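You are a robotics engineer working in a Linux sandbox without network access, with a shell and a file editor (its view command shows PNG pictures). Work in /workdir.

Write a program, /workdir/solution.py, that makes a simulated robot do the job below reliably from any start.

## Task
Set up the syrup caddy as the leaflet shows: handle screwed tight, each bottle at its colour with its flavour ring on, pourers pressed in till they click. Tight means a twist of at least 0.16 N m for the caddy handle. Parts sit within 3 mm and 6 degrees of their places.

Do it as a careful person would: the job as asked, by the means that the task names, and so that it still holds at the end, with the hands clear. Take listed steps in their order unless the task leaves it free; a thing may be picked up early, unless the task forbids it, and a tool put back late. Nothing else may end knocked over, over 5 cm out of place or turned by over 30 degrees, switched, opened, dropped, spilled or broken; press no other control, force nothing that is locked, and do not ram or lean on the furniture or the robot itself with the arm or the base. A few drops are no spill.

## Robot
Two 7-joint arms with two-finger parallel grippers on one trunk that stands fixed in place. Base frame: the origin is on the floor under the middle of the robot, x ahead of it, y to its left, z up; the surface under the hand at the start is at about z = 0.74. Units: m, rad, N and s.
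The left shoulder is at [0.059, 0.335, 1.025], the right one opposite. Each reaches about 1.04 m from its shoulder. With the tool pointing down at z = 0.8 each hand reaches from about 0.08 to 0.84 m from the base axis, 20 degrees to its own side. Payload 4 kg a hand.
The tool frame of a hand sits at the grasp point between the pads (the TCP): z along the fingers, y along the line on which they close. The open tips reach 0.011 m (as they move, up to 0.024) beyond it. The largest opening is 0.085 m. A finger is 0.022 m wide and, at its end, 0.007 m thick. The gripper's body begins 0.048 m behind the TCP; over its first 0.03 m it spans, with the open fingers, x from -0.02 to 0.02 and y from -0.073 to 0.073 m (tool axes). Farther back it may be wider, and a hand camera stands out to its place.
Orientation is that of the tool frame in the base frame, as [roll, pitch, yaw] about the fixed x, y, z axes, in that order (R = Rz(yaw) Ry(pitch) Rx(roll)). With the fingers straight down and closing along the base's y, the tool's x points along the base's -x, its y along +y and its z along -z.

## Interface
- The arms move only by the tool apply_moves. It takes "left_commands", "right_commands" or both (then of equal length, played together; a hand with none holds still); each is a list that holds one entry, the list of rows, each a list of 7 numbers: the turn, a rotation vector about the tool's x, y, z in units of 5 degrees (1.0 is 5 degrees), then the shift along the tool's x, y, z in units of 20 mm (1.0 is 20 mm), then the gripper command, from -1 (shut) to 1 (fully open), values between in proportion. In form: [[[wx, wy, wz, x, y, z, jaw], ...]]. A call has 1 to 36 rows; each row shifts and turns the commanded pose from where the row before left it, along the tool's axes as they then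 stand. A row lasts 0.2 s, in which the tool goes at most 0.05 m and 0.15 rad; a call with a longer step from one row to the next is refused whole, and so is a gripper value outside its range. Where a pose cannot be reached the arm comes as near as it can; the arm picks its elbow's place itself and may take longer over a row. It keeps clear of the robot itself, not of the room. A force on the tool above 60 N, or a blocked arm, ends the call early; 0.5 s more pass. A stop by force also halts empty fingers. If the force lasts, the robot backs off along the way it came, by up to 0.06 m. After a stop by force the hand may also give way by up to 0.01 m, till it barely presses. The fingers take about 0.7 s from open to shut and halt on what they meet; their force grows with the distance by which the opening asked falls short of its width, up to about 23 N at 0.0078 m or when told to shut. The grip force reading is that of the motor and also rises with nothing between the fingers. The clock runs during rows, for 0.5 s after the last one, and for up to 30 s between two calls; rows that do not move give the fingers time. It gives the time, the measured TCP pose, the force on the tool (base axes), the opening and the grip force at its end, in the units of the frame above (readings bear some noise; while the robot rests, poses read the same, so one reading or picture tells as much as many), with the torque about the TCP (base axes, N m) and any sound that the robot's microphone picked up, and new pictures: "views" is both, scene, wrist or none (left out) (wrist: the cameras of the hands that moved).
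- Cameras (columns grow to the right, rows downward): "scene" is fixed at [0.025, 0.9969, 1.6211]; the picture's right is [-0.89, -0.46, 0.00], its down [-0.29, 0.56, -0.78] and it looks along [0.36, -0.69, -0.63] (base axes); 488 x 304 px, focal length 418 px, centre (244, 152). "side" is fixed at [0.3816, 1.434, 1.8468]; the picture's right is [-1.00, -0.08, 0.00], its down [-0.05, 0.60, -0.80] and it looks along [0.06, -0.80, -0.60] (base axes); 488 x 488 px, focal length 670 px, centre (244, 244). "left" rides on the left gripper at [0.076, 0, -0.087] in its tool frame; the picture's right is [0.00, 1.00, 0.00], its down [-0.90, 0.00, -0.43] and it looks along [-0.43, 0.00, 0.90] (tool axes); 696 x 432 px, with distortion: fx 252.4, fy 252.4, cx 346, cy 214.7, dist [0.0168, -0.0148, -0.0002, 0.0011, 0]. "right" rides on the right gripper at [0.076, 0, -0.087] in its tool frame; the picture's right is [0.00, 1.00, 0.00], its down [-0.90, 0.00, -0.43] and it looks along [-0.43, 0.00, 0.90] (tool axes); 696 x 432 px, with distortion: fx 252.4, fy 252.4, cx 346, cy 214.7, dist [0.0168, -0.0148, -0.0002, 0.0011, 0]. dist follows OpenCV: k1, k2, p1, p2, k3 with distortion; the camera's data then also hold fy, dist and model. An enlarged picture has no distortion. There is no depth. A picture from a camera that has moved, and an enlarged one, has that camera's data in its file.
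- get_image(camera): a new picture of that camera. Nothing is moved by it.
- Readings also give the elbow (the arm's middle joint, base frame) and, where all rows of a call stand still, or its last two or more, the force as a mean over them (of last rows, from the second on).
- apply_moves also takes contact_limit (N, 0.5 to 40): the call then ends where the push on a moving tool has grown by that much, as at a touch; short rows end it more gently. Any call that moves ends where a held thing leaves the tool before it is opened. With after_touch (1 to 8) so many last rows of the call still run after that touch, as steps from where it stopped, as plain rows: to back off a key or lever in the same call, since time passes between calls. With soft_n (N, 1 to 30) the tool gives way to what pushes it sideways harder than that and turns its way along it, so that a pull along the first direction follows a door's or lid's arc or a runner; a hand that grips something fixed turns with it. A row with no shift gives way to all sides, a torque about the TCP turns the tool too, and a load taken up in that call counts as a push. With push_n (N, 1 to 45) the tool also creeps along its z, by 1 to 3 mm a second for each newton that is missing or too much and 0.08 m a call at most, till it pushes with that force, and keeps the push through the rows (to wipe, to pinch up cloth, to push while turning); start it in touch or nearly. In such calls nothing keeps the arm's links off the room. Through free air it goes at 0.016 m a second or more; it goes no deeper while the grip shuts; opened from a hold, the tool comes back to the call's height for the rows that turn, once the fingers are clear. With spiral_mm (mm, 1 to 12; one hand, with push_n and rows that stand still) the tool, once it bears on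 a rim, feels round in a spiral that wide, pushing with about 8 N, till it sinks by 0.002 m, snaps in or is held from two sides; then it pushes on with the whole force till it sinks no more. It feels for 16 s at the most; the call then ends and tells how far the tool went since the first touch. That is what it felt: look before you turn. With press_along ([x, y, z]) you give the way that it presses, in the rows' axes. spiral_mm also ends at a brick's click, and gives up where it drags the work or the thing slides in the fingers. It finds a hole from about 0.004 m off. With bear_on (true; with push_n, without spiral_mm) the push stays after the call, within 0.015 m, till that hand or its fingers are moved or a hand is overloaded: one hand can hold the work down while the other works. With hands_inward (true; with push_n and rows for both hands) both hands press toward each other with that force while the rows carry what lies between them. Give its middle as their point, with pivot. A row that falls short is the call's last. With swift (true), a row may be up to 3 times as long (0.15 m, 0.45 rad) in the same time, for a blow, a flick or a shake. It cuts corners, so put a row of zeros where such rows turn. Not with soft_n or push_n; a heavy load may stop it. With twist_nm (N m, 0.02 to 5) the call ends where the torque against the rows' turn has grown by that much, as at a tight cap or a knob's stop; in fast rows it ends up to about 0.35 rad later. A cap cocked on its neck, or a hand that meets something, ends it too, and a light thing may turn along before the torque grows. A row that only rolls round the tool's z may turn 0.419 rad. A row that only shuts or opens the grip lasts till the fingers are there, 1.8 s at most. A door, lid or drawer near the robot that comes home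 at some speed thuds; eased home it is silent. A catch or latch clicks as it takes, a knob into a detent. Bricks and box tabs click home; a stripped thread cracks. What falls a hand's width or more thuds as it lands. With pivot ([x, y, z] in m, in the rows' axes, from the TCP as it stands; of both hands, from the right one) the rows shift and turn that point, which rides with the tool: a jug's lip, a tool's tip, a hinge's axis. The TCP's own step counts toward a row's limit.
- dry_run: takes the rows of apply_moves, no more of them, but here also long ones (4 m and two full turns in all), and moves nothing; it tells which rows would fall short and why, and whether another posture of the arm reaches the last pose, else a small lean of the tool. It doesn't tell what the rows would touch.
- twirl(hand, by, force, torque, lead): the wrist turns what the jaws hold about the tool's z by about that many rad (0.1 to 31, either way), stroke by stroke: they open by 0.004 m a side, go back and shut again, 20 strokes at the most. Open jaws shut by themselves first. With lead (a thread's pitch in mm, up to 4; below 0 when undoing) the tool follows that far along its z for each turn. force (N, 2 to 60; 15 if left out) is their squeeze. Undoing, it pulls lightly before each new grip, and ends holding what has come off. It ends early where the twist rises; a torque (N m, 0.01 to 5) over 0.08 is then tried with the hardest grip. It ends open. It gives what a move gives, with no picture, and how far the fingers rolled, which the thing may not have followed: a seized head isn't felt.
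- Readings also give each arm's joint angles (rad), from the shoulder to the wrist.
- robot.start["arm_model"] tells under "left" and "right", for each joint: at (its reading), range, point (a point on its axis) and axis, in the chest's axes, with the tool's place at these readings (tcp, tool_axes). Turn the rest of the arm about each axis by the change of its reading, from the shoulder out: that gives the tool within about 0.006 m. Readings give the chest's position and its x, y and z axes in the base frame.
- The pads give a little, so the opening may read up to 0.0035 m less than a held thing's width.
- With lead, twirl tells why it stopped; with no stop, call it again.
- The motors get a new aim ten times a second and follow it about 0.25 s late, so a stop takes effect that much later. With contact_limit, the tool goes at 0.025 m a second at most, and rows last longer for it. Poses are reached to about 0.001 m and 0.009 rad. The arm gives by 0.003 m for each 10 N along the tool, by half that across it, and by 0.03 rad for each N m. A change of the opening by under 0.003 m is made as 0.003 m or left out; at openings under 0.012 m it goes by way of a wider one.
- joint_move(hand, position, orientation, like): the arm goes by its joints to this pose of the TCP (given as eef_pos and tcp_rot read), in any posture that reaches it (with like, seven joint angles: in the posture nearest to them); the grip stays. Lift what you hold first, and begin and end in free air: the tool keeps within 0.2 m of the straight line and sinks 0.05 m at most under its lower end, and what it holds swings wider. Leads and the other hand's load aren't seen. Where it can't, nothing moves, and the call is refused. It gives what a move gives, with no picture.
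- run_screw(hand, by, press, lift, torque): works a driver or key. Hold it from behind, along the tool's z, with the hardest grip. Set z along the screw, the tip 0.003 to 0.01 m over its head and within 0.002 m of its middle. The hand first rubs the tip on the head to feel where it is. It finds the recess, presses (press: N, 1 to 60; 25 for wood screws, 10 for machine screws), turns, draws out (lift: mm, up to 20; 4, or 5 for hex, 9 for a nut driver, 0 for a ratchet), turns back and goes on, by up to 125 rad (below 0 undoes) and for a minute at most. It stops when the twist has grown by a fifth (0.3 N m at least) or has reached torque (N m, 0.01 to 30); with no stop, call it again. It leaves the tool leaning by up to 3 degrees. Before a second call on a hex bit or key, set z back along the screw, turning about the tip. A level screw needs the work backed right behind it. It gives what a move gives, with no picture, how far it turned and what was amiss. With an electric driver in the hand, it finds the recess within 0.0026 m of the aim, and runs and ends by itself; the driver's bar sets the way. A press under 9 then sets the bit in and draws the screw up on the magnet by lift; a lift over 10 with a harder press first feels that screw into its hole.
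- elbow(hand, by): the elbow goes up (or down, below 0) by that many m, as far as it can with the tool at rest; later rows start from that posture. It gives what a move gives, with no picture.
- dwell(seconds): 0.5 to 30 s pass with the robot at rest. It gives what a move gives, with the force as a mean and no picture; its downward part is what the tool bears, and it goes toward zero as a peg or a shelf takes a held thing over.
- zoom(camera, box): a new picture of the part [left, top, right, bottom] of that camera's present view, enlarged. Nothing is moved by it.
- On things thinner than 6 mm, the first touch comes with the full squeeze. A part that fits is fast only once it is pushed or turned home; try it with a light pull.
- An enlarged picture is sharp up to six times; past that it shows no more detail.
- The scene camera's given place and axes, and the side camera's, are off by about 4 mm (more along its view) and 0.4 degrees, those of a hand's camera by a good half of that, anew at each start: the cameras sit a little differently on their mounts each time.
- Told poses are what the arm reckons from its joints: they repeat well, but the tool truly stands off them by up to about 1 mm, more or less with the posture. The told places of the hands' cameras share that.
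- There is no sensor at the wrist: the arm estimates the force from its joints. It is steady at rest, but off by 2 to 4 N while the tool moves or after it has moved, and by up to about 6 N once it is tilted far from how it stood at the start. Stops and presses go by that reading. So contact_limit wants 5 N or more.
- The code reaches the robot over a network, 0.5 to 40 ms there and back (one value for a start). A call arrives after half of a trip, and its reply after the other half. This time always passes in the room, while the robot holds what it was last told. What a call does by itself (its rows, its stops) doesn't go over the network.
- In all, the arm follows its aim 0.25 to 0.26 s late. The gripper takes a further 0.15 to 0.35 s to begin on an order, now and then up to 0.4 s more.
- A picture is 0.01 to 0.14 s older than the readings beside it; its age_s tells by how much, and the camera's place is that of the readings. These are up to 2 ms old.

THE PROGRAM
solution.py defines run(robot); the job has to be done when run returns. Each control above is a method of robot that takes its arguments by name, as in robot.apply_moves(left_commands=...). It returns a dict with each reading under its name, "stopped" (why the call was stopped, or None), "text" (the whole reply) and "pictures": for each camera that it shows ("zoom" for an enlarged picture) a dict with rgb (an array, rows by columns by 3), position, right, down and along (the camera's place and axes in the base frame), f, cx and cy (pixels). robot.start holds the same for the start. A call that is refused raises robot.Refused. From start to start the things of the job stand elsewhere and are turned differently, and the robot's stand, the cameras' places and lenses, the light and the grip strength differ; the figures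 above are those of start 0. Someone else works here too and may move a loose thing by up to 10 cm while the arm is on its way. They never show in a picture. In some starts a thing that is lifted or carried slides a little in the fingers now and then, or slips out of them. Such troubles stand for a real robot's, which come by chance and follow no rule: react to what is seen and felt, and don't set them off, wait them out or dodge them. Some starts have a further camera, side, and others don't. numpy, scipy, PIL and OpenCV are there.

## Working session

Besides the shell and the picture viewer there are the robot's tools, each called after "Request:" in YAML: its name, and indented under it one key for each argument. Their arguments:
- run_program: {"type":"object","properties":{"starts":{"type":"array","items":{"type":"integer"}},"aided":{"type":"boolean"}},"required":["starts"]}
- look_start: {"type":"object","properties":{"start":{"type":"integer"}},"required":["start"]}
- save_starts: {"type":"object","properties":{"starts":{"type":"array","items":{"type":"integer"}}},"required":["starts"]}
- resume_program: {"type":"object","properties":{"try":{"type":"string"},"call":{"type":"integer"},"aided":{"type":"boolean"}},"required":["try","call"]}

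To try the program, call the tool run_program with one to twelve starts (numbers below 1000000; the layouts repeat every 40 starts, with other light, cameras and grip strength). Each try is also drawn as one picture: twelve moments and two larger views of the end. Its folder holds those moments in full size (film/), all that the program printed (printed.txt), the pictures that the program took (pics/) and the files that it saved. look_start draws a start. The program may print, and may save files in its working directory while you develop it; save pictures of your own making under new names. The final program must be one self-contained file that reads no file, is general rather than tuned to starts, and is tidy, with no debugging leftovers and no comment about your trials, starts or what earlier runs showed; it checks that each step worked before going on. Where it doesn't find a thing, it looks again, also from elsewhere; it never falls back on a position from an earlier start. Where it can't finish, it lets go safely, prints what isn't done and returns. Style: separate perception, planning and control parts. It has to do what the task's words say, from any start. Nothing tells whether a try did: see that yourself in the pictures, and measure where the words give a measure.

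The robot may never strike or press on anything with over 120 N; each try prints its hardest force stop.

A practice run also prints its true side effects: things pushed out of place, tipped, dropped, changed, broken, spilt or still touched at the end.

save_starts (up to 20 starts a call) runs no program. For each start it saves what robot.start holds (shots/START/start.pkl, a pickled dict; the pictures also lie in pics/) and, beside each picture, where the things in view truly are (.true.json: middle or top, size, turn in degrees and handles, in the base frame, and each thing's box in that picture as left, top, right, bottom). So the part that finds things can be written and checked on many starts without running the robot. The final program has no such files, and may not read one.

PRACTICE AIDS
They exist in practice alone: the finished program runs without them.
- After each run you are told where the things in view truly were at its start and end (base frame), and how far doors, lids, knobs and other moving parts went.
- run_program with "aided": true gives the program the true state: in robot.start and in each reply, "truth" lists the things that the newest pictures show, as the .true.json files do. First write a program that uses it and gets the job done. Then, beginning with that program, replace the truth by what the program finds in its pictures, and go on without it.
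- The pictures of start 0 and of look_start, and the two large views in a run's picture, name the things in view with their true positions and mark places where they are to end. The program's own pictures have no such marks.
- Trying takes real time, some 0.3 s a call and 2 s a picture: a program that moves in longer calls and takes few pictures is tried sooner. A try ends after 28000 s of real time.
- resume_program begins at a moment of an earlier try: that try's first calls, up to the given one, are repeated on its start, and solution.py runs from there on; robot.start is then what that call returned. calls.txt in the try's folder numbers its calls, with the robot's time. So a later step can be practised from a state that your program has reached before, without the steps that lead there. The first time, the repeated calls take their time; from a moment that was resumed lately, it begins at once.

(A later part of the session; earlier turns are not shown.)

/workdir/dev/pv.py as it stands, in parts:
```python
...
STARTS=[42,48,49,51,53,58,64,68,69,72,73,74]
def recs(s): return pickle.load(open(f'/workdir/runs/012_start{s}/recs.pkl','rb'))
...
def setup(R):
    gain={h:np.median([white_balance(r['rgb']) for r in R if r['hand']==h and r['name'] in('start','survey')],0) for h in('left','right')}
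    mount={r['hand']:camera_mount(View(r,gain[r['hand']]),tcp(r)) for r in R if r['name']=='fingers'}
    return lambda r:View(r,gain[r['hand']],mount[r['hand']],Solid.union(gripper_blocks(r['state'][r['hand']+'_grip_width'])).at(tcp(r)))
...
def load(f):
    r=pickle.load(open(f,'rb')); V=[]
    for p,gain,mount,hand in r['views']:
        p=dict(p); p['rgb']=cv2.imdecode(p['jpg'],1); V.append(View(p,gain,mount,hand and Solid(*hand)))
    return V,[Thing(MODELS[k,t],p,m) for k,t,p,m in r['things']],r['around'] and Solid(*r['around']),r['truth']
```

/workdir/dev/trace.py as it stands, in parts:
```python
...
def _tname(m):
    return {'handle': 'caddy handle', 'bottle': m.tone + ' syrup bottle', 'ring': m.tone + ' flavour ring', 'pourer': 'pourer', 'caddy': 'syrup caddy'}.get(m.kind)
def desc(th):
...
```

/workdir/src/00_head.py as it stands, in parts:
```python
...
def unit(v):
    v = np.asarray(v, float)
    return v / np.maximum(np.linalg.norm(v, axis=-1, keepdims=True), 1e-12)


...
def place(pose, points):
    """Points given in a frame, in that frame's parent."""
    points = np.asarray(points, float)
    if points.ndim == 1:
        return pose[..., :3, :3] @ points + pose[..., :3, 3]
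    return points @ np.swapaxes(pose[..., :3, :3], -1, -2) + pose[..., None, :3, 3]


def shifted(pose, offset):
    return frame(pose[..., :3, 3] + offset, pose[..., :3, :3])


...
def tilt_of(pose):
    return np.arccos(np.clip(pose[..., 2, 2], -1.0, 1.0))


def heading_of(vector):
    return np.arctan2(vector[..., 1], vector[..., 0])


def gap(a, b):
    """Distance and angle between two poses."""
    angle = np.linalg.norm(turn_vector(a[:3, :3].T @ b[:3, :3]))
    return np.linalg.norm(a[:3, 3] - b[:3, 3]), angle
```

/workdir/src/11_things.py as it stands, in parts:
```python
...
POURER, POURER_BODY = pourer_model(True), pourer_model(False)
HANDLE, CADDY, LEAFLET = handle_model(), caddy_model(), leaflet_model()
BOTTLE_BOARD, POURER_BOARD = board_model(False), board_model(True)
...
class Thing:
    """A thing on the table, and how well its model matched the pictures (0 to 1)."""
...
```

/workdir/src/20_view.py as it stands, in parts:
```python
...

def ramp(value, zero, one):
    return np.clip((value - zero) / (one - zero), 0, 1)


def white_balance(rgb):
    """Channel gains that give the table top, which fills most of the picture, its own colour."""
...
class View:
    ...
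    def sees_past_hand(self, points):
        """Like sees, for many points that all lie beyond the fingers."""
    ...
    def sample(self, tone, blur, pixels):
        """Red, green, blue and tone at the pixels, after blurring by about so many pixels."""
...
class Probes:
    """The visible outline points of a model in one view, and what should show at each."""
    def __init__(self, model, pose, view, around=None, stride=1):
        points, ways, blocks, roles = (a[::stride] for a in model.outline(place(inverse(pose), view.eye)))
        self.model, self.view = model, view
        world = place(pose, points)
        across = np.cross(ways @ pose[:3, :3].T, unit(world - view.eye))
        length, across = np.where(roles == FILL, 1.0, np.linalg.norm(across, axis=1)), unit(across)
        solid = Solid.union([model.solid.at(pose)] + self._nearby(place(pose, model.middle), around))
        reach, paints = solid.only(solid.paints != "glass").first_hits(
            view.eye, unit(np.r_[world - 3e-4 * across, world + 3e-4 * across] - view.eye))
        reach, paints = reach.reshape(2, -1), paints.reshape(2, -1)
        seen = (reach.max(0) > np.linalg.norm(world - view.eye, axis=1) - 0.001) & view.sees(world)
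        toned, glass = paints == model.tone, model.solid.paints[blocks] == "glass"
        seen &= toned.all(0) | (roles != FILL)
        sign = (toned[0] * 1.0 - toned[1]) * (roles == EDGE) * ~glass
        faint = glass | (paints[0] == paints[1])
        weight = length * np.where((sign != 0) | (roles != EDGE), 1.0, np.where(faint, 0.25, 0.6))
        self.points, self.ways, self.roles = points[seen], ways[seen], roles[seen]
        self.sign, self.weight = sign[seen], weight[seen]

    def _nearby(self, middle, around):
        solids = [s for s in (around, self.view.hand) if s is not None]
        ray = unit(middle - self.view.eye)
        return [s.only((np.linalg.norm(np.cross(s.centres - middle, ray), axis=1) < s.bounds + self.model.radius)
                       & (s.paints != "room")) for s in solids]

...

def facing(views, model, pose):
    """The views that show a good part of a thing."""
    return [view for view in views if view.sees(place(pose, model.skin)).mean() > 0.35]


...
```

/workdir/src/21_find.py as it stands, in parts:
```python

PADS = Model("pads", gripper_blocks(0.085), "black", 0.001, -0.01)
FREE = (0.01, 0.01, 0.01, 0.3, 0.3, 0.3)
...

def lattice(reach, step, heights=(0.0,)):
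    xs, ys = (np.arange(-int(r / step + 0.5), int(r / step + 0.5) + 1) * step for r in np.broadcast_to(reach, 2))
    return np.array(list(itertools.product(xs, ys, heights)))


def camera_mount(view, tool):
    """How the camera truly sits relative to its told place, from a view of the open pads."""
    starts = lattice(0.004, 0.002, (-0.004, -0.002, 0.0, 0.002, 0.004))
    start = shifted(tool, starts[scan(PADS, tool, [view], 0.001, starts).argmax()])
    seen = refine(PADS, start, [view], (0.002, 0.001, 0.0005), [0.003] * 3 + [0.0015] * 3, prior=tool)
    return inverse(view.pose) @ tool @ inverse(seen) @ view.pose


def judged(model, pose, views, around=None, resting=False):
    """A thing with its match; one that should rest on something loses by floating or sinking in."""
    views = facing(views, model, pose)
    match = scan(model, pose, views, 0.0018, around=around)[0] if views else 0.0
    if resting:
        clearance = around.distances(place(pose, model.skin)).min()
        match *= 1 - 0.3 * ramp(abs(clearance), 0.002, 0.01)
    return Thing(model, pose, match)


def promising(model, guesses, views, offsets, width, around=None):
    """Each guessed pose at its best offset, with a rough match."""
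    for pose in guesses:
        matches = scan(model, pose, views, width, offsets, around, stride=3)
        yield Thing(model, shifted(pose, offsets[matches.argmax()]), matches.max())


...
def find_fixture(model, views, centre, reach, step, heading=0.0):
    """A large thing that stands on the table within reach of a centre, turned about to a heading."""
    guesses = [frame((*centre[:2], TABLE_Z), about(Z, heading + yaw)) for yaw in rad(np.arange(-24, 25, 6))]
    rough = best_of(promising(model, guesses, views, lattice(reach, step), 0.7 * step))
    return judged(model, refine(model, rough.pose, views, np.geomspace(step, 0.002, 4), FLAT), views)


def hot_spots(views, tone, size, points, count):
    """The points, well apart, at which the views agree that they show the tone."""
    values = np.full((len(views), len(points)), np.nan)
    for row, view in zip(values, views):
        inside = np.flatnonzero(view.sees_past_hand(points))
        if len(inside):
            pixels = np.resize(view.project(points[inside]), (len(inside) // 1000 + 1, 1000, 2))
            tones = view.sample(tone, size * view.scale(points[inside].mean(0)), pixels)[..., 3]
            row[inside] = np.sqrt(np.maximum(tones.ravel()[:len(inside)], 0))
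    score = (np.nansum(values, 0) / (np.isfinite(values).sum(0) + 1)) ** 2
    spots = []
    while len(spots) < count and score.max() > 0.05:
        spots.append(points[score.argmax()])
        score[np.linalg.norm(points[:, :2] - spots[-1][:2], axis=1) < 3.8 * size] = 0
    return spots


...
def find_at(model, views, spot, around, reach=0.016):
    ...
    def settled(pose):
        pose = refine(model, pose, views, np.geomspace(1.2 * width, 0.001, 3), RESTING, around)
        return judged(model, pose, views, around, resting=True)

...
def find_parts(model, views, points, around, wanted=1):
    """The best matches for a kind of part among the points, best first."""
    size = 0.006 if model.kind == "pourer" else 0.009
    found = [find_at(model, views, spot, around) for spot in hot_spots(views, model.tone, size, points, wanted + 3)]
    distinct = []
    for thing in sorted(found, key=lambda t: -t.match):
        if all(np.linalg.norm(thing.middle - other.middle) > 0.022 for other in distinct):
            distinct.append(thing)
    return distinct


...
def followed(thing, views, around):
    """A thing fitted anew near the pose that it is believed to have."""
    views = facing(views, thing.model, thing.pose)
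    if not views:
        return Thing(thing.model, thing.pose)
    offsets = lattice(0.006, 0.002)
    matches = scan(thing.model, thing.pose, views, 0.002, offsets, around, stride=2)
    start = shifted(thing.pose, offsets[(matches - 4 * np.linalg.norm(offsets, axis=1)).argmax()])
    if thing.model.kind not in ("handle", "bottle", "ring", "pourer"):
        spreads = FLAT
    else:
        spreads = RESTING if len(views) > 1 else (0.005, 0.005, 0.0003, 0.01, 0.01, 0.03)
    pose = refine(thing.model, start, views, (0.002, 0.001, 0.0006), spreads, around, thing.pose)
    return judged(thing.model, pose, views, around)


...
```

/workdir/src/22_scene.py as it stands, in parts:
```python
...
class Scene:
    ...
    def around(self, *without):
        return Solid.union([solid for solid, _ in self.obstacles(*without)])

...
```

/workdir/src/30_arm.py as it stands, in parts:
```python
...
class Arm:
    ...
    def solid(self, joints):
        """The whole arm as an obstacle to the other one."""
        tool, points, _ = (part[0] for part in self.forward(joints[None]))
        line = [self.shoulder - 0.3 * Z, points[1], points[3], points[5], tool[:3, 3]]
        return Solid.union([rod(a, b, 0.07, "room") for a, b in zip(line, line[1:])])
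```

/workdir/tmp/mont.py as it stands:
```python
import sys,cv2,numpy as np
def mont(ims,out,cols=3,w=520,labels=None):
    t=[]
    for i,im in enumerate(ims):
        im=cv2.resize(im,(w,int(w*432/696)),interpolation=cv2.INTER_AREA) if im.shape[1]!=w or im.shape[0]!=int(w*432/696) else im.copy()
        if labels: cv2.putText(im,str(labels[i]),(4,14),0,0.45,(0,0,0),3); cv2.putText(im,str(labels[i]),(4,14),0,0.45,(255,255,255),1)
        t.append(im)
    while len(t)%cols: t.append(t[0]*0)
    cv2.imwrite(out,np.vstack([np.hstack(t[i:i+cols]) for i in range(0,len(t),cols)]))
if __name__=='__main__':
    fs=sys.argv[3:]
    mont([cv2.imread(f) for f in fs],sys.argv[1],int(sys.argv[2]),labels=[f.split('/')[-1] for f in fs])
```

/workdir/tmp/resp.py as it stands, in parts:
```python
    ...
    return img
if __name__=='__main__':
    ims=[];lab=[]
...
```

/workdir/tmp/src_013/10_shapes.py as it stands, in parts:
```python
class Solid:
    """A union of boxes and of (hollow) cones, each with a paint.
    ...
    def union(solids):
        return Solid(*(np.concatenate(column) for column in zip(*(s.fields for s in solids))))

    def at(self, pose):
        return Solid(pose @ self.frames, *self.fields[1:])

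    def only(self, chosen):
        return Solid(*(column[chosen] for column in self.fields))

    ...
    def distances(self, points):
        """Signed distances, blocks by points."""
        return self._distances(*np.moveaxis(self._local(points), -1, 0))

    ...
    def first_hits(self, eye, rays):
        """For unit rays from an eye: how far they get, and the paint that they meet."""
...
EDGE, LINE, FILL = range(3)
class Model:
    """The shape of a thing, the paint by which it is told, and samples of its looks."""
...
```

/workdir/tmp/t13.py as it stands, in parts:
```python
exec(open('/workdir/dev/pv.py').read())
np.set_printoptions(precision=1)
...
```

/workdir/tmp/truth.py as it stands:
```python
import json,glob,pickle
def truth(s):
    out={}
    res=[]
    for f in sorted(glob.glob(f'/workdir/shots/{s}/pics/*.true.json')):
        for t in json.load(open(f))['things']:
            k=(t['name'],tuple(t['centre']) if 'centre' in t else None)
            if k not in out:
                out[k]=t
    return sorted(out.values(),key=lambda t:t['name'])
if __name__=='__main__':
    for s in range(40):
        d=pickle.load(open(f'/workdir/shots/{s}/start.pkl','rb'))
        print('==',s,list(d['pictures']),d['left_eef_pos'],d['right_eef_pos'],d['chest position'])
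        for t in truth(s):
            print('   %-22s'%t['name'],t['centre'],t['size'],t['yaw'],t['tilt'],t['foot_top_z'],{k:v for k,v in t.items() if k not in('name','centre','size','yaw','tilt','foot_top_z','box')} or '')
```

View /workdir/tmp/m.png

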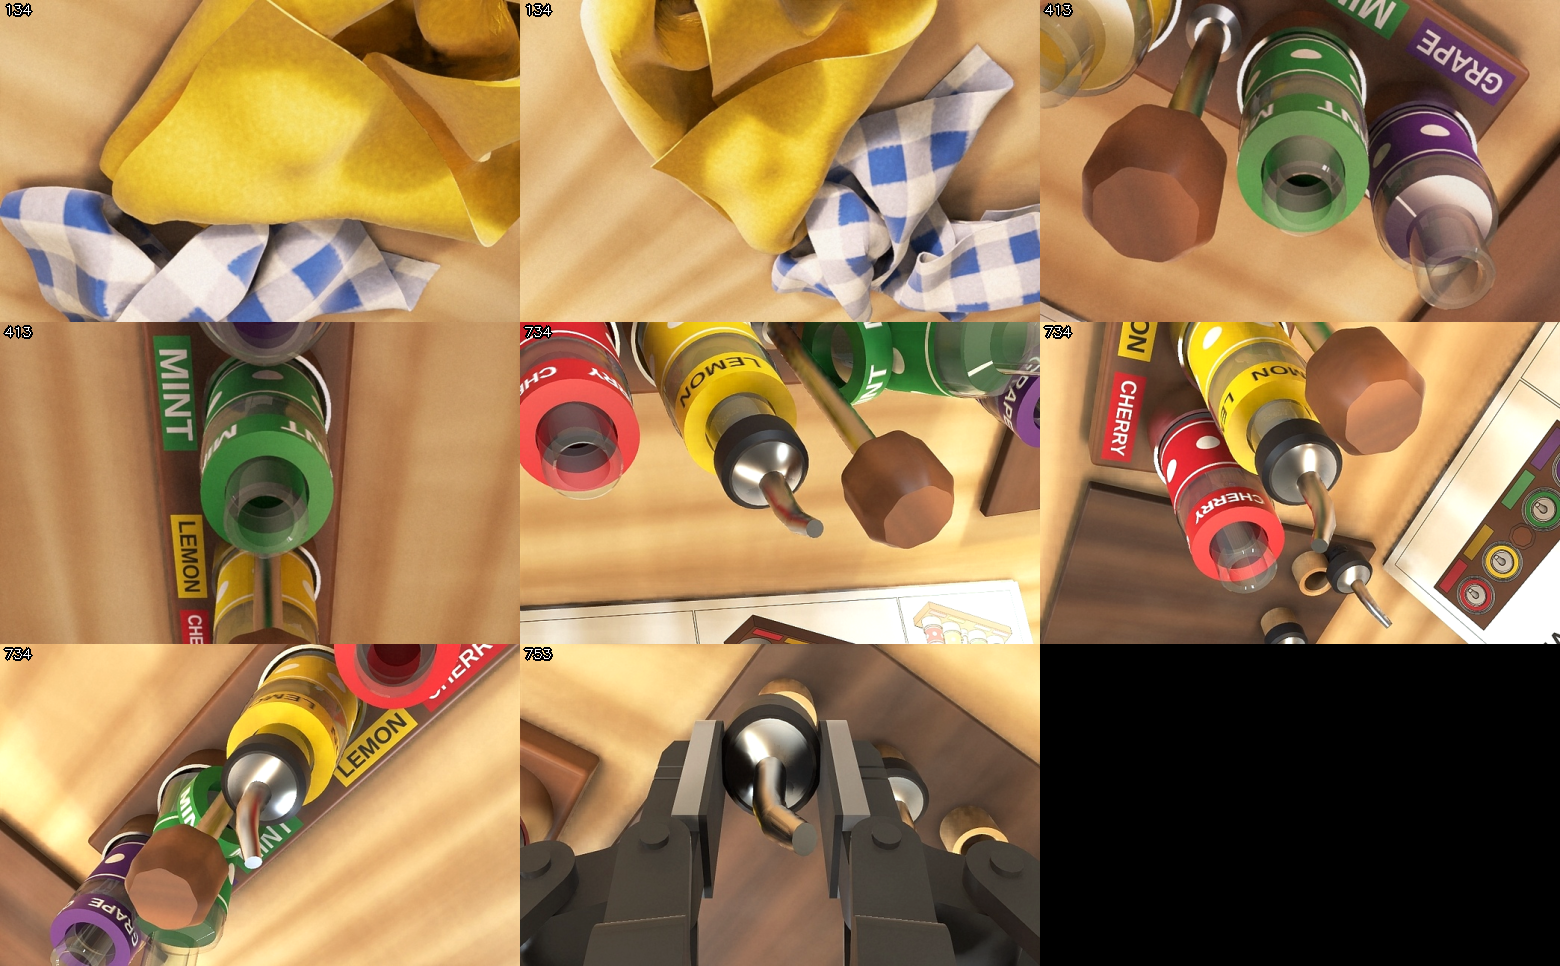

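```bash
cd /workdir; export OMP_NUM_THREADS=1 OPENBLAS_NUM_THREADS=1
python3 - <<'EOF'
def sub(path, old, new, count=1):
    s = open(path).read()
    assert old in s, (path, old)
    open(path, 'w').write(s.replace(old, new, count))
p='/workdir/src/20_view.py'
sub(p,'''        solid = Solid.union([model.solid.at(pose)] + self._nearby(place(pose, model.middle), around))
        reach, paints = solid.only(solid.paints != "glass").first_hits(
            view.eye, unit(np.r_[world - 3e-4 * across, world + 3e-4 * across] - view.eye))
''','''        own = model.solid.only(model.solid.paints != "glass").at(pose)
        reach, paints = Solid.union([own] + self._nearby(place(pose, model.middle), around)).first_hits(
            view.eye, unit(np.r_[world - 3e-4 * across, world + 3e-4 * across] - view.eye))
''')
sub(p,'''

def facing(''','''
    def sharp_edges(self, pixels, normals, slack):
        """From 0 to 1, whether a crisp edge runs the right way within some pixels of each probe."""
        across = np.linspace(-slack - 3, slack + 3, 2 * int(slack + 3) + 1)[:, None, None, None]
        along = np.array([-1.5, 0.0, 1.5])[:, None, None]
        grid = pixels + across * normals + along * np.c_[normals[:, 1], -normals[:, 0]]
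        patch = np.sqrt(self.view.sample(self.model.tone, 0.9, grid)[..., :3])
        step = np.linalg.norm((patch[2:] - patch[:-2]).mean(1), axis=-1)
        skew = np.linalg.norm(patch[1:-1, 2] - patch[1:-1, 0], axis=-1) / 1.5
        peak = step[2:-2] - np.minimum(step[:-4], step[4:])
        crisp = ramp(peak, *CRISP) * ramp(skew[2:-2] / (step[2:-2] + 1e-6), *SKEW)
        return crisp.max(0)


CRISP, SKEW = (0.008, 0.025), (0.45, 0.2)


def agreement(model, pose, views, around=None, slack=0.0005, parts=False):
    """From 0 to 1: the share of a model's edges that the pictures show, if they also show its paint."""
    edges, tones = np.array([0.0, 4.0]), np.array([0.0, 0.5])
    for view in views:
        probes = Probes(model, pose, view, around)
        if len(probes.points):
            world, pixels, normals = probes.normals(pose)
            scale, fill = view.scale(world.mean(0)), probes.roles == FILL
            weight = probes.weight * ~fill
            edges += probes.sharp_edges(pixels, normals, max(1.0, slack * scale)) @ weight, weight.sum()
            inside = pixels - (probes.sign * max(1.5, 0.001 * scale))[:, None] * normals
            painted = fill | (probes.sign != 0)
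            tones += view.sample(model.tone, 1, inside)[:, 3] @ painted, painted.sum()
    if parts: return edges[0] / edges[1], tones[0] / tones[1]
    return edges[0] / edges[1] * ramp(tones[0] / tones[1], 0.0, 0.35)


def facing(''')
EOF
cat > tmp/t14.py <<'EOF'
exec(open('/workdir/dev/pv.py').read())
_H = {'handle': 0.08, 'bottle': 0.058, 'ring': 0.0075, 'pourer': 0.036}
def tname(m): return {'handle': 'caddy handle', 'bottle': m.tone + ' syrup bottle', 'ring': m.tone + ' flavour ring', 'pourer': 'pourer', 'caddy': 'syrup caddy'}.get(m.kind)
def err(th,T):
    m=th.model; c=place(th.pose,np.array([0,0,_H[m.kind]]) if m.kind in _H else np.array([-0.007,0,0.022]))
    tt=[t for t in T if t['name']==tname(m)]
    if not tt: return 999,99,None
    t=min(tt,key=lambda t:np.linalg.norm(c-t['centre']))
    tl=np.degrees(tilt_of(th.pose)); dt=abs(tl-t['tilt'])
    if m.kind=='ring': dt=min(dt,abs(180-tl-t['tilt']))
    return np.linalg.norm(c-t['centre'])*1e3,dt,t
if __name__=='__main__':
  tag=sys.argv[1]; out={}
  for f in sorted(glob.glob(f'/workdir/runs/018_*/fits/*_{tag}.pkl')):
    V,Th,A,T=load(f); th=Th[1]
    if not tname(th.model): continue
    m=POURER_BODY if th.model is POURER and tag=='refound' else th.model
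    e,dt,t=err(th,T); ed,to=agreement(m,th.pose,V,A,parts=True)
    good=e<6 and dt<9
    out.setdefault((m.kind,good),[]).append((round(ed,2),round(to,2),round(th.match,2),f.split('_start')[1].replace('/fits/',':')[:-5-len(tag)],round(e),round(dt)))
  for k in sorted(out):
    v=sorted(out[k],reverse=not k[1]); a=np.array([x[:3] for x in v],float)
    print(k,len(v),'edge',np.percentile(a[:,0],[0,10,50,100]).round(2),'tone',np.percentile(a[:,1],[0,10,50,100]).round(2),'old',np.percentile(a[:,2],[0,50,100]).round(2))
    print('     ',' '.join('%s=%.2f/%.2f(%dmm,%d)'%(x[3],x[0],x[1],x[4],x[5]) for x in v[:5]))
EOF
python3 tmp/t14.py refound; python3 tmp/t14.py followed; python3 tmp/t14.py held
```

```text
('bottle', np.False_) 36 edge [0.1  0.13 0.19 0.24] tone [0.67 0.72 0.8  0.96] old [0.32 0.36 0.4 ]
      1:221=0.24/0.81(404mm,91) 1:236=0.24/0.72(420mm,91) 1:215=0.23/0.80(401mm,90) 1:150=0.23/0.77(387mm,91) 1:223=0.22/0.85(404mm,92)
('bottle', np.True_) 39 edge [0.56 0.6  0.69 0.82] tone [0.3  0.42 0.56 0.73] old [0.36 0.46 0.58]
      25:295=0.56/0.46(4mm,0) 25:031=0.58/0.33(2mm,1) 25:267=0.59/0.60(2mm,0) 25:336=0.60/0.49(3mm,0) 25:191=0.60/0.62(3mm,0)
('handle', np.True_) 11 edge [0.62 0.63 0.73 0.79] tone [0.74 0.75 0.8  0.87] old [0.63 0.68 0.7 ]
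      26:119=0.62/0.77(3mm,0) 25:142=0.63/0.74(3mm,0) 25:123=0.68/0.82(2mm,0) 25:161=0.70/0.80(2mm,1) 26:073=0.71/0.76(3mm,0)
('pourer', np.False_) 9 edge [0.   0.   0.09 0.29] tone [0.   0.   0.03 0.57] old [0.03 0.21 0.47]
      1:808=0.29/0.57(32mm,18) 26:604=0.26/0.14(96mm,93) 25:069=0.20/0.24(777mm,66) 26:570=0.16/0.20(594mm,112) 25:574=0.09/0.03(98mm,89)
('pourer', np.True_) 54 edge [0.64 0.72 0.86 0.97] tone [0.33 0.38 0.52 0.82] old [0.31 0.46 0.72]
      25:089=0.64/0.53(5mm,0) 26:046=0.65/0.52(2mm,1) 26:053=0.67/0.50(1mm,0) 25:080=0.70/0.53(4mm,1) 25:614=0.71/0.46(3mm,0)
('ring', np.False_) 10 edge [0.04 0.17 0.29 0.74] tone [0.   0.   0.3  0.75] old [0.02 0.24 0.62]
      26:290=0.74/0.75(2mm,9) 1:413=0.64/0.71(5mm,30) 1:549=0.32/0.00(72mm,20) 1:472=0.29/0.54(34mm,21) 1:544=0.29/0.30(83mm,12)
('ring', np.True_) 35 edge [0.48 0.65 0.85 0.93] tone [0.44 0.49 0.71 0.94] old [0.38 0.64 0.81]
      25:460=0.48/0.45(1mm,0) 26:401=0.65/0.45(2mm,3) 25:467=0.65/0.74(3mm,5) 25:431=0.65/0.88(3mm,1) 25:462=0.66/0.55(2mm,1)
('bottle', np.False_) 6 edge [0.13 0.15 0.19 0.26] tone [0.71 0.72 0.82 0.99] old [0.31 0.37 0.41]
      1:156=0.26/0.71(388mm,91) 1:197=0.23/0.72(402mm,89) 1:140=0.20/0.90(387mm,93) 1:226=0.18/0.87(403mm,92) 25:202=0.17/0.78(364mm,91)
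('bottle', np.True_) 13 edge [0.72 0.73 0.79 0.84] tone [0.31 0.38 0.46 0.63] old [0.28 0.4  0.5 ]
      25:316=0.72/0.31(3mm,0) 25:691=0.73/0.57(2mm,0) 25:346=0.75/0.61(3mm,0) 26:240=0.77/0.63(1mm,0) 26:211=0.79/0.40(1mm,0)
('caddy', False) 3 edge [0.09 0.25 0.88 0.9 ] tone [0.   0.14 0.69 0.78] old [0.03 0.59 0.6 ]
      26:022=0.90/0.69(999mm,99) 1:022=0.88/0.78(999mm,99) 1:824=0.09/0.00(49mm,103)
('caddy', np.True_) 95 edge [0.47 0.75 0.89 0.97] tone [0.19 0.75 0.91 0.99] old [0.3  0.62 0.75]
      1:722=0.47/0.75(2mm,0) 1:603=0.53/0.19(2mm,0) 1:757=0.53/0.76(2mm,0) 1:719=0.55/0.79(2mm,0) 1:606=0.58/0.31(2mm,0)
('handle', np.True_) 13 edge [0.7  0.71 0.78 0.84] tone [0.59 0.62 0.73 0.84] old [0.48 0.56 0.64]
      26:124=0.70/0.63(3mm,1) 25:145=0.71/0.71(4mm,1) 25:147=0.73/0.59(3mm,1) 26:122=0.74/0.80(3mm,1) 26:104=0.74/0.84(2mm,0)
('pourer', np.True_) 13 edge [0.74 0.8  0.91 0.94] tone [0.46 0.53 0.66 0.96] old [0.41 0.5  0.64]
      25:546=0.74/0.55(4mm,3) 1:815=0.79/0.52(2mm,0) 1:745=0.83/0.60(3mm,4) 26:619=0.87/0.46(1mm,1) 25:515=0.89/0.66(3mm,0)
('ring', np.False_) 4 edge [0.03 0.05 0.34 0.66] tone [0.17 0.18 0.37 0.73] old [0.11 0.32 0.54]
      26:295=0.66/0.54(3mm,9) 1:418=0.60/0.73(5mm,30) 25:472=0.09/0.17(36mm,0) 26:389=0.03/0.20(43mm,0)
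('ring', np.True_) 16 edge [0.41 0.76 0.84 0.91] tone [0.48 0.58 0.8  0.94] old [0.46 0.67 0.78]
      25:376=0.41/0.57(1mm,0) 25:438=0.72/0.64(2mm,0) 26:406=0.80/0.48(1mm,0) 1:646=0.82/0.60(1mm,0) 1:446=0.82/0.74(2mm,0)
('bottle', np.True_) 36 edge [0.57 0.65 0.76 0.83] tone [0.   0.31 0.5  0.66] old [0.2  0.47 0.53]
      1:307=0.57/0.00(2mm,1) 1:120=0.57/0.00(2mm,1) 25:179=0.59/0.04(3mm,0) 26:155=0.60/0.27(1mm,1) 25:176=0.70/0.45(3mm,1)
('handle', np.True_) 9 edge [0.6  0.61 0.74 0.85] tone [0.45 0.46 0.54 0.68] old [0.38 0.46 0.51]
      1:063=0.60/0.54(1mm,1) 1:066=0.61/0.54(2mm,0) 1:060=0.68/0.50(1mm,1) 26:086=0.70/0.68(1mm,0) 25:107=0.74/0.46(2mm,1)
('pourer', np.False_) 12 edge [0.12 0.22 0.54 0.66] tone [0.25 0.25 0.45 0.69] old [0.16 0.31 0.59]
      1:764=0.66/0.61(10mm,9) 1:823=0.63/0.69(2mm,12) 26:656=0.63/0.47(5mm,9) 1:762=0.62/0.65(10mm,10) 26:651=0.56/0.25(5mm,11)
('pourer', np.True_) 31 edge [0.34 0.52 0.67 0.87] tone [0.38 0.41 0.54 0.75] old [0.22 0.41 0.55]
      1:753=0.34/0.38(1mm,4) 1:718=0.47/0.39(2mm,1) 1:715=0.47/0.57(2mm,0) 25:554=0.52/0.50(3mm,3) 1:756=0.53/0.47(6mm,3)
('ring', np.False_) 6 edge [0.47 0.52 0.56 0.79] tone [0.58 0.62 0.7  0.74] old [0.26 0.36 0.43]
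      1:433=0.79/0.74(7mm,9) 1:430=0.62/0.73(9mm,13) 26:306=0.57/0.71(1mm,17) 1:426=0.56/0.70(9mm,14) 1:423=0.56/0.58(11mm,4)
('ring', np.True_) 50 edge [0.44 0.7  0.78 0.82] tone [0.28 0.46 0.74 0.89] old [0.19 0.57 0.77]
      1:622=0.44/0.58(2mm,5) 1:633=0.45/0.28(2mm,5) 1:635=0.46/0.31(2mm,5) 1:615=0.52/0.59(2mm,5) 26:303=0.66/0.72(2mm,2)
```

```bash
cd /workdir; export OMP_NUM_THREADS=1 OPENBLAS_NUM_THREADS=1
python3 - <<'EOF'
p='/workdir/src/20_view.py'
s=open(p).read()
a,b=s.index('    def sharp_edges'),s.index('def facing(')
s=s[:a]+'''    def crisp_edges(self, pixels, normals, reach):
        """From 0 to 1, whether a crisp edge runs the right way at each whole pixel across each probe."""
        across, along = np.arange(-reach - 3, reach + 4)[:, None, None, None], np.array([-1.5, 0.0, 1.5])[:, None, None]
        grid = pixels + across * normals + along * np.c_[normals[:, 1], -normals[:, 0]]
        patch = np.sqrt(self.view.sample(self.model.tone, 1, grid)[..., :3])
        step = np.linalg.norm((patch[2:] - patch[:-2]).mean(1), axis=-1)
        skew = np.linalg.norm(patch[3:-3, 2] - patch[3:-3, 0], axis=-1) / 1.5
        peak = step[2:-2] - np.minimum(step[:-4], step[4:])
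        return ramp(peak, 0.008, 0.025) * ramp(skew / (step[2:-2] + 1e-6), 0.45, 0.2)

    def tally(self, pose, play):
        """Edges found and expected, paint found and expected; the view may be off by the play in m."""
        world, pixels, normals = self.normals(pose)
        scale, fill = self.view.scale(world.mean(0)), self.roles == FILL
        slack, shifts = int(max(1, round(0.0004 * scale))), lattice(play * scale, max(1.0, play * scale / 3))[:, :2]
        steps = np.round(shifts @ normals.T).astype(int)
        reach = slack + np.abs(steps).max()
        crisp = cv2.dilate(self.crisp_edges(pixels, normals, reach), np.ones((2 * slack + 1, 1)))
        weight, painted = self.weight * ~fill, fill | (self.sign != 0)
        found = np.take_along_axis(crisp, steps + reach, 0) @ weight
        inside = pixels + shifts[found.argmax()] - (self.sign * max(1.5, 0.001 * scale))[:, None] * normals
        return found.max(), weight.sum(), self.view.sample(self.model.tone, 1, inside)[:, 3] @ painted, painted.sum()


def agreement(model, pose, views, around=None):
    """From 0 to 1: the share of a model's edges that the pictures show, if they also show its paint."""
    totals = np.array([0.0, 4.0, 4.0, 10.0])
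    for view in views:
        probes = Probes(model, pose, view, around)
        if len(probes.points):
            totals += probes.tally(pose, 0.001 * (len(views) > 1))
    return totals[0] / totals[1] * ramp(totals[2] / totals[3], 0.0, 0.3)


'''+s[b:]
open(p,'w').write(s)
p='/workdir/src/21_find.py'
s=open(p).read()
a,b=s.index('def lattice'),s.index('def camera_mount')
lat=s[a:b]; s=s[:a]+s[b:]
a,b=s.index('def judged'),s.index('def promising')
s=s[:a]+'''def judged(model, pose, views, around=None):
    """A thing with its match; a part, which must rest on something, loses by floating or sinking in."""
    match = agreement(model, pose, facing(views, model, pose), around)
    if model.kind in PART_KINDS:
        clearance = around.distances(place(pose, model.skin)).min()
        match *= 1 - 0.35 * ramp(abs(clearance), 0.003, 0.01)
    return Thing(model, pose, match)


'''+s[b:]
s=s.replace('return judged(model, pose, views, around, resting=True)','return judged(model, pose, views, around)')
s=s.replace('if thing.model.kind not in ("handle", "bottle", "ring", "pourer"):','if thing.model.kind not in PART_KINDS:')
s=s.replace('PADS = Model(','PART_KINDS = ("handle", "bottle", "ring", "pourer")\nPADS = Model(')
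open(p,'w').write(s)
p='/workdir/src/00_head.py'
s=open(p).read()
s=s.replace('def gap(a, b):',lat+'def gap(a, b):')
s=s.replace('def heading_of(','''def ramp(value, zero, one):
    return np.clip((value - zero) / (one - zero), 0, 1)


def heading_of(''')
open(p,'w').write(s.rstrip('\n')+'\n')
p='/workdir/src/20_view.py'
s=open(p).read()
s=s.replace('''def ramp(value, zero, one):
    return np.clip((value - zero) / (one - zero), 0, 1)


''','')
open(p,'w').write(s)
EOF
sed -i 's/ed,to=agreement(m,th.pose,V,A,parts=True)/ed=agreement(m,th.pose,V,A); to=judged(m,th.pose,V,A).match/' tmp/t14.py
python3 tmp/t14.py refound | cut -c1-200;  python3 tmp/t14.py held | grep -A1 True_ | cut -c1-150; cat tmp/t5.py
```

```text
('bottle', np.False_) 36 edge [0.11 0.14 0.19 0.27] tone [0.11 0.14 0.19 0.27] old [0.32 0.36 0.4 ]
      1:150=0.27/0.27(387mm,91) 1:236=0.25/0.25(420mm,91) 1:152=0.23/0.23(386mm,91) 1:215=0.22/0.22(401mm,90) 1:027=0.22/0.22(371mm,92)
('bottle', np.True_) 39 edge [0.56 0.64 0.75 0.81] tone [0.56 0.64 0.73 0.81] old [0.36 0.46 0.58]
      25:295=0.56/0.56(4mm,0) 25:191=0.60/0.60(3mm,0) 25:336=0.63/0.63(3mm,0) 25:368=0.63/0.63(2mm,0) 25:193=0.64/0.64(3mm,0)
('handle', np.True_) 11 edge [0.71 0.72 0.75 0.79] tone [0.69 0.72 0.75 0.79] old [0.63 0.68 0.7 ]
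      26:119=0.71/0.69(3mm,0) 25:142=0.72/0.72(3mm,0) 25:123=0.72/0.72(2mm,0) 26:073=0.75/0.75(3mm,0) 1:080=0.75/0.75(2mm,0)
('pourer', np.False_) 9 edge [0.   0.   0.01 0.31] tone [0.   0.   0.01 0.31] old [0.03 0.21 0.47]
      1:808=0.31/0.31(32mm,18) 25:069=0.13/0.13(777mm,66) 26:604=0.13/0.08(96mm,93) 26:570=0.12/0.12(594mm,112) 25:574=0.01/0.01(98mm,89)
('pourer', np.True_) 54 edge [0.66 0.89 0.94 0.97] tone [0.66 0.86 0.93 0.97] old [0.31 0.46 0.72]
      25:089=0.66/0.66(5mm,0) 25:051=0.81/0.81(2mm,0) 25:057=0.82/0.82(2mm,0) 1:734=0.86/0.86(1mm,0) 26:612=0.86/0.86(2mm,1)
('ring', np.False_) 10 edge [0.   0.01 0.29 0.79] tone [0.   0.01 0.2  0.79] old [0.02 0.24 0.62]
      26:290=0.79/0.79(2mm,9) 1:413=0.70/0.70(5mm,30) 1:549=0.34/0.22(72mm,20) 1:472=0.32/0.31(34mm,21) 1:474=0.32/0.30(34mm,21)
('ring', np.True_) 35 edge [0.68 0.82 0.89 0.95] tone [0.67 0.82 0.88 0.94] old [0.38 0.64 0.81]
      25:431=0.68/0.67(3mm,1) 25:460=0.71/0.71(1mm,0) 25:462=0.82/0.79(2mm,1) 26:401=0.82/0.82(2mm,3) 26:040=0.83/0.83(1mm,1)
('bottle', np.True_) 36 edge [0.46 0.64 0.78 0.84] tone [0.3  0.42 0.51 0.55] old [0.2  0.47 0.53]
      25:179=0.46/0.30(3mm,0) 1:307=0.50/0.32(2mm,1) 1:120=0.55/0.36(2mm,1) 26:155=0.58/0.38(1mm,1) 25:176=0.70/0.46(3mm,1)
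('handle', np.True_) 9 edge [0.55 0.56 0.7  0.8 ] tone [0.36 0.38 0.47 0.77] old [0.38 0.46 0.51]
      1:063=0.55/0.36(1mm,1) 1:066=0.56/0.55(2mm,0) 1:060=0.59/0.39(1mm,1) 26:086=0.67/0.43(1mm,0) 25:107=0.70/0.46(2mm,1)
--
('pourer', np.True_) 31 edge [0.3  0.45 0.61 0.84] tone [0.26 0.3  0.41 0.63] old [0.22 0.41 0.55]
      1:753=0.30/0.29(1mm,4) 1:715=0.40/0.26(2mm,0) 1:718=0.43/0.28(2mm,1) 1:756=0.45/0.30(6mm,3) 25:554=0.46/0.30(3mm,3)
--
('ring', np.True_) 50 edge [0.42 0.68 0.77 0.81] tone [0.27 0.47 0.51 0.76] old [0.19 0.57 0.77]
      1:622=0.42/0.27(2mm,5) 1:633=0.42/0.28(2mm,5) 1:635=0.43/0.28(2mm,5) 1:615=0.50/0.33(2mm,5) 26:303=0.63/0.41(2mm,2)
exec(open('/workdir/dev/pv.py').read())
FIX=pickle.load(open('tmp/fix.pkl','rb')); OUT={}
def job(s):
    R=recs(s); mk=setup(R); TT=tru(R); txt=[]
    V=[mk(r) for r in R if r['name'] in('survey','start')]
    fix=Solid.union([m.solid.at(p) for m,p in zip((CADDY,BOTTLE_BOARD,POURER_BOARD,LEAFLET),FIX[s])]+[box((0,1.3),(-1,1),(0.6,TABLE_Z),'room')])
    t=time.time(); c=FIX[s][0][:3,3]
    def pts(hs):
        P=lattice((0.32,0.6),0.005,hs)+(c[0]+0.02,c[1],TABLE_Z)
        return P[fix.only(np.isin(fix.paints,('white','label'))).distances(P).min(0)>0.012]
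    res=[]
    for name,m,hs,n in [('caddy handle',HANDLE,(0.154,),1)]+[(f+' flavour ring',RINGS[f],(0.01,0.022),1) for f in FLAVOURS]+[(f+' syrup bottle',BOTTLES[f],(0.022,0.04,0.06),1) for f in FLAVOURS]+[('pourer',POURER_BODY,(0.013,0.024,0.035),4)]:
        P=pts(hs)
        for nm,q in res:
            if nm[:4]==name[:4]: P=P[np.linalg.norm(P[:,:2]-q[:2,3],axis=1)>0.04]
        F=find_parts(m,V,P,fix,n)
        tt=[x for x in TT if x['name']==name]; H={'b':0.058,'f':0.0075,'p':0.036,'h':0.08}['b' if 'bottle' in name else 'f' if 'ring' in name else 'p' if n==4 else 'h']
        o=name[:3]+name.split()[-1][0].upper()
        for th in F[:n]:
            ctr=place(th.pose,[0,0,H]); x=min(tt,key=lambda x:np.linalg.norm(ctr-x['centre'])); e=np.linalg.norm(ctr-x['centre'])*1e3; dt=np.degrees(tilt_of(th.pose))-x['tilt']
            o+=' %.2f'%th.match+('' if e<(5 if n==1 else 9) and abs(dt)<8 else '(!e%.0f t%.0f/%d)'%(e,dt,x['tilt'])); res.append((name,th.pose)); fix=Solid.union([fix,th.solid])
        o+='/%.2f'%F[n].match if len(F)>n else ''
        if '!' in o or 'R' not in o: txt.append(o)
    return '%d %.0fs '%(s,time.time()-t)+' | '.join(txt),res
from multiprocessing import Pool
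cv2.setNumThreads(1)
with Pool(2) as p:
    for s,(o,res) in zip(STARTS,p.map(job,STARTS)): print(o); OUT[s]=res
pickle.dump(OUT,open('tmp/parts.pkl','wb'))
```

```bash
cd /workdir; export OMP_NUM_THREADS=1 OPENBLAS_NUM_THREADS=1
python3 - <<'EOF'
def sub(path, old, new, count=1):
    s = open(path).read()
    assert old in s, (path, old)
    open(path, 'w').write(s.replace(old, new, count))
p='/workdir/src/21_find.py'
sub(p,'''    """The points, well apart, at which the views agree that they show the tone."""''','''    """The points, well apart, at which the views agree that they show a small patch of the tone."""''')
sub(p,'''            tones = view.sample(tone, size * view.scale(points[inside].mean(0)), pixels)[..., 3]
            row[inside] = np.sqrt(np.maximum(tones.ravel()[:len(inside)], 0))
''','''            blur = size * view.scale(points[inside].mean(0))
            tones = view.sample(tone, blur, pixels)[..., 3] - view.sample(tone, 4 * blur, pixels)[..., 3]
            row[inside] = np.sqrt(np.maximum(tones.ravel()[:len(inside)], 0))
''')
sub('/workdir/src/20_view.py','-1, 4))','-1, 5))')
sub(p,'wanted + 3)]','wanted + 4)]')
EOF
python3 tmp/t5.py | cut -c1-330
```

```text
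42 28s cadH 0.78/0.32 | cheR 0.94(!e1 t9/0)/0.67 | graB 0.79/0.30 | minB 0.78/0.26 | lemB 0.73/0.26 | cheB 0.79/0.37 | pouP 0.84 0.80 0.79 0.74/0.40
48 26s cadH 0.77/0.36 | graB 0.78/0.18 | minB 0.77/0.43 | lemB 0.72/0.38 | cheB 0.76/0.41 | pouP 0.80 0.76 0.67 0.62/0.28
49 30s cadH 0.74/0.31 | graB 0.66(!e5 t1/76)/0.31 | minB 0.81/0.26 | lemB 0.77/0.22 | cheB 0.76/0.34 | pouP 0.77 0.59 0.59 0.43/0.23
51 26s cadH 0.76 | graB 0.80/0.36 | minB 0.82/0.65 | lemB 0.74/0.26 | cheB 0.80/0.41 | pouP 0.81 0.79 0.77 0.73/0.45
53 27s cadH 0.77/0.20 | graB 0.72/0.27 | minB 0.87/0.33 | lemB 0.75/0.28 | cheB 0.79/0.37 | pouP 0.84 0.84 0.81 0.69/0.41
58 26s cadH 0.77/0.21 | graB 0.82/0.32 | minB 0.84/0.41 | lemB 0.75/0.26 | cheB 0.71/0.46 | pouP 0.73 0.67 0.66 0.41/0.30
64 27s cadH 0.78/0.25 | graR 0.92(!e1 t8/0)/0.31 | graB 0.82/0.19 | minB 0.80/0.33 | lemB 0.77/0.35 | cheB 0.84/0.53 | pouP 0.83 0.82 0.72 0.59/0.37
68 26s cadH 0.79/0.31 | graB 0.75/0.27 | minB 0.89/0.31 | lemB 0.77/0.52 | cheB 0.80/0.48 | pouP 0.84 0.83 0.83 0.75/0.33
69 26s cadH 0.75/0.29 | graR 0.91(!e1 t8/0)/0.55 | cheR 0.90(!e1 t-8/28)/0.68 | graB 0.79/0.44 | minB 0.79/0.35 | lemB 0.70/0.40 | cheB 0.79/0.55 | pouP 0.86 0.83 0.80 0.59/0.30
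72 27s cadH 0.78/0.27 | graB 0.77/0.19 | minB 0.77/0.38 | lemB 0.75/0.30 | cheB 0.76/0.56 | pouP 0.77 0.67 0.63 0.51/0.33
73 26s cadH 0.73/0.35 | graR 0.86(!e1 t11/0)/0.30 | graB 0.81/0.26 | minB 0.70/0.35 | lemB 0.69/0.28 | cheB 0.76/0.46 | pouP 0.89 0.81 0.81 0.72/0.45
74 25s cadH 0.77/0.37 | graB 0.79/0.33 | minB 0.74/0.39 | lemB 0.73/0.33 | cheB 0.79/0.62 | pouP 0.84 0.83 0.82 0.65/0.36
```

```bash
cd /workdir; export OMP_NUM_THREADS=1 OPENBLAS_NUM_THREADS=1; cat tmp/t11.py; cat > tmp/t15.py <<'EOF'
exec(open('/workdir/dev/pv.py').read())
FIX=pickle.load(open('tmp/fix.pkl','rb'))
for s in STARTS[:8]:
    R=recs(s); mk=setup(R); V=[mk(r) for r in R if r['name']=='survey']; S=[mk(r) for r in R if r['name']=='start']
    o=[]
    for m,p in zip((CADDY,BOTTLE_BOARD,POURER_BOARD,LEAFLET),FIX[s]):
        near=[v for v in V if v.sees_past_hand(place(p,m.skin)).mean()>0.6]
        o.append('%s %.2f n%d %.2f off %.2f'%(m.kind,judged(m,p,V).match,len(near),judged(m,p,near).match,followed(Thing(m,shifted(p,(0.03,0.04,0))),near,None).match))
    print(s,' | '.join(o),'start %.2f'%find_fixture(CADDY,S,(0.58, 0.03), (0.2, 0.3), 0.008).match)
EOF
python3 tmp/t15.py
```

```text
exec(open('/workdir/dev/pv.py').read())
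H={'handle':0.08,'bottle':0.058,'ring':0.0075,'pourer':0.036}
def tname(m): return {'handle':'caddy handle','bottle':m.tone+' syrup bottle','ring':m.tone+' flavour ring','pourer':'pourer'}[m.kind]
rng=np.random.default_rng(0); res={}
for f in sorted(sum([glob.glob(f'/workdir/runs/{r}/fits/*held.pkl') for r in sys.argv[1:]],[])):
    r=pickle.load(open(f,'rb')); k,t,p,_=r['things'][0]; m=MODELS[k,t]
    c=place(p,H[k]*Z); tt=[x for x in r['truth'] if x['name']==tname(m)]
    if not tt: continue
    x=min(tt,key=lambda x:np.linalg.norm(c-x['centre'])); e=c-x['centre']
    if np.abs(e).max()>0.003 or abs(np.degrees(tilt_of(p))-x['tilt'])>1.6 or len(res.get((k,'none'),[]))>=16: continue
    V,T,A,_=load(f); tool=T[2].pose; ih=inverse(tool)@p
    ih0,m0=fit_held(m,ih,tool,V[0],A)
    res.setdefault((k,'none'),[]).append((gap(ih0,ih)[0]*1e3,np.degrees(gap(ih0,ih)[1]),m0))
    if gap(ih0,ih)[0]>0.004: print('FALSE',f[14:],gap(ih0,ih)); ih0=ih
    for tag,s,a in (('s4',.004,0),('s9',.009,0),('a5',0,5),('a15',0,15),('s5a5',.005,5)):
        a=rad(a)*rng.choice([-1,1]); pinch=0.013*Z
        bel=frame(pinch,about(Y,-a))@frame(-pinch)@shifted(ih0,s*tool[2,:3]*(1,0,1))
        got,mm=fit_held(m,bel,tool,V[0],A); d=tool[:3,:3]@(got[:3,3]-ih0[:3,3])
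        res.setdefault((k,tag),[]).append((np.linalg.norm(d[:2])*1e3,np.degrees(gap(got,ih0)[1]),abs(d[2])*1e3))
for k,v in sorted(res.items()):
    v=np.array(v); print(k,len(v),'med',np.median(v,0).round(2),'max',v.max(0).round(1),'bad %d'%(v[:,0]>3).sum())
42 caddy 0.94 n4 0.94 off 0.01 | board 0.90 n3 0.90 off 0.02 | board 0.82 n3 0.82 off 0.13 | leaflet 0.95 n0 0.00 off 0.00 start 0.88
48 caddy 0.93 n4 0.93 off 0.00 | board 0.86 n3 0.86 off 0.05 | board 0.75 n3 0.75 off 0.09 | leaflet 0.94 n0 0.00 off 0.00 start 0.85
49 caddy 0.95 n5 0.95 off 0.00 | board 0.82 n3 0.82 off 0.08 | board 0.83 n3 0.83 off 0.16 | leaflet 0.91 n0 0.00 off 0.00 start 0.87
51 caddy 0.95 n4 0.94 off 0.01 | board 0.89 n3 0.89 off 0.13 | board 0.81 n3 0.81 off 0.14 | leaflet 0.95 n0 0.00 off 0.00 start 0.88
53 caddy 0.93 n6 0.93 off 0.03 | board 0.78 n3 0.78 off 0.14 | board 0.83 n3 0.83 off 0.18 | leaflet 0.95 n0 0.00 off 0.00 start 0.89
58 caddy 0.92 n5 0.92 off 0.00 | board 0.90 n3 0.90 off 0.03 | board 0.80 n3 0.80 off 0.09 | leaflet 0.95 n0 0.00 off 0.00 start 0.85
64 caddy 0.96 n5 0.96 off 0.01 | board 0.86 n3 0.86 off 0.07 | board 0.89 n3 0.89 off 0.14 | leaflet 0.94 n0 0.00 off 0.00 start 0.85
68 caddy 0.93 n5 0.93 off 0.01 | board 0.81 n3 0.81 off 0.10 | board 0.83 n3 0.83 off 0.11 | leaflet 0.94 n0 0.00 off 0.00 start 0.86
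```

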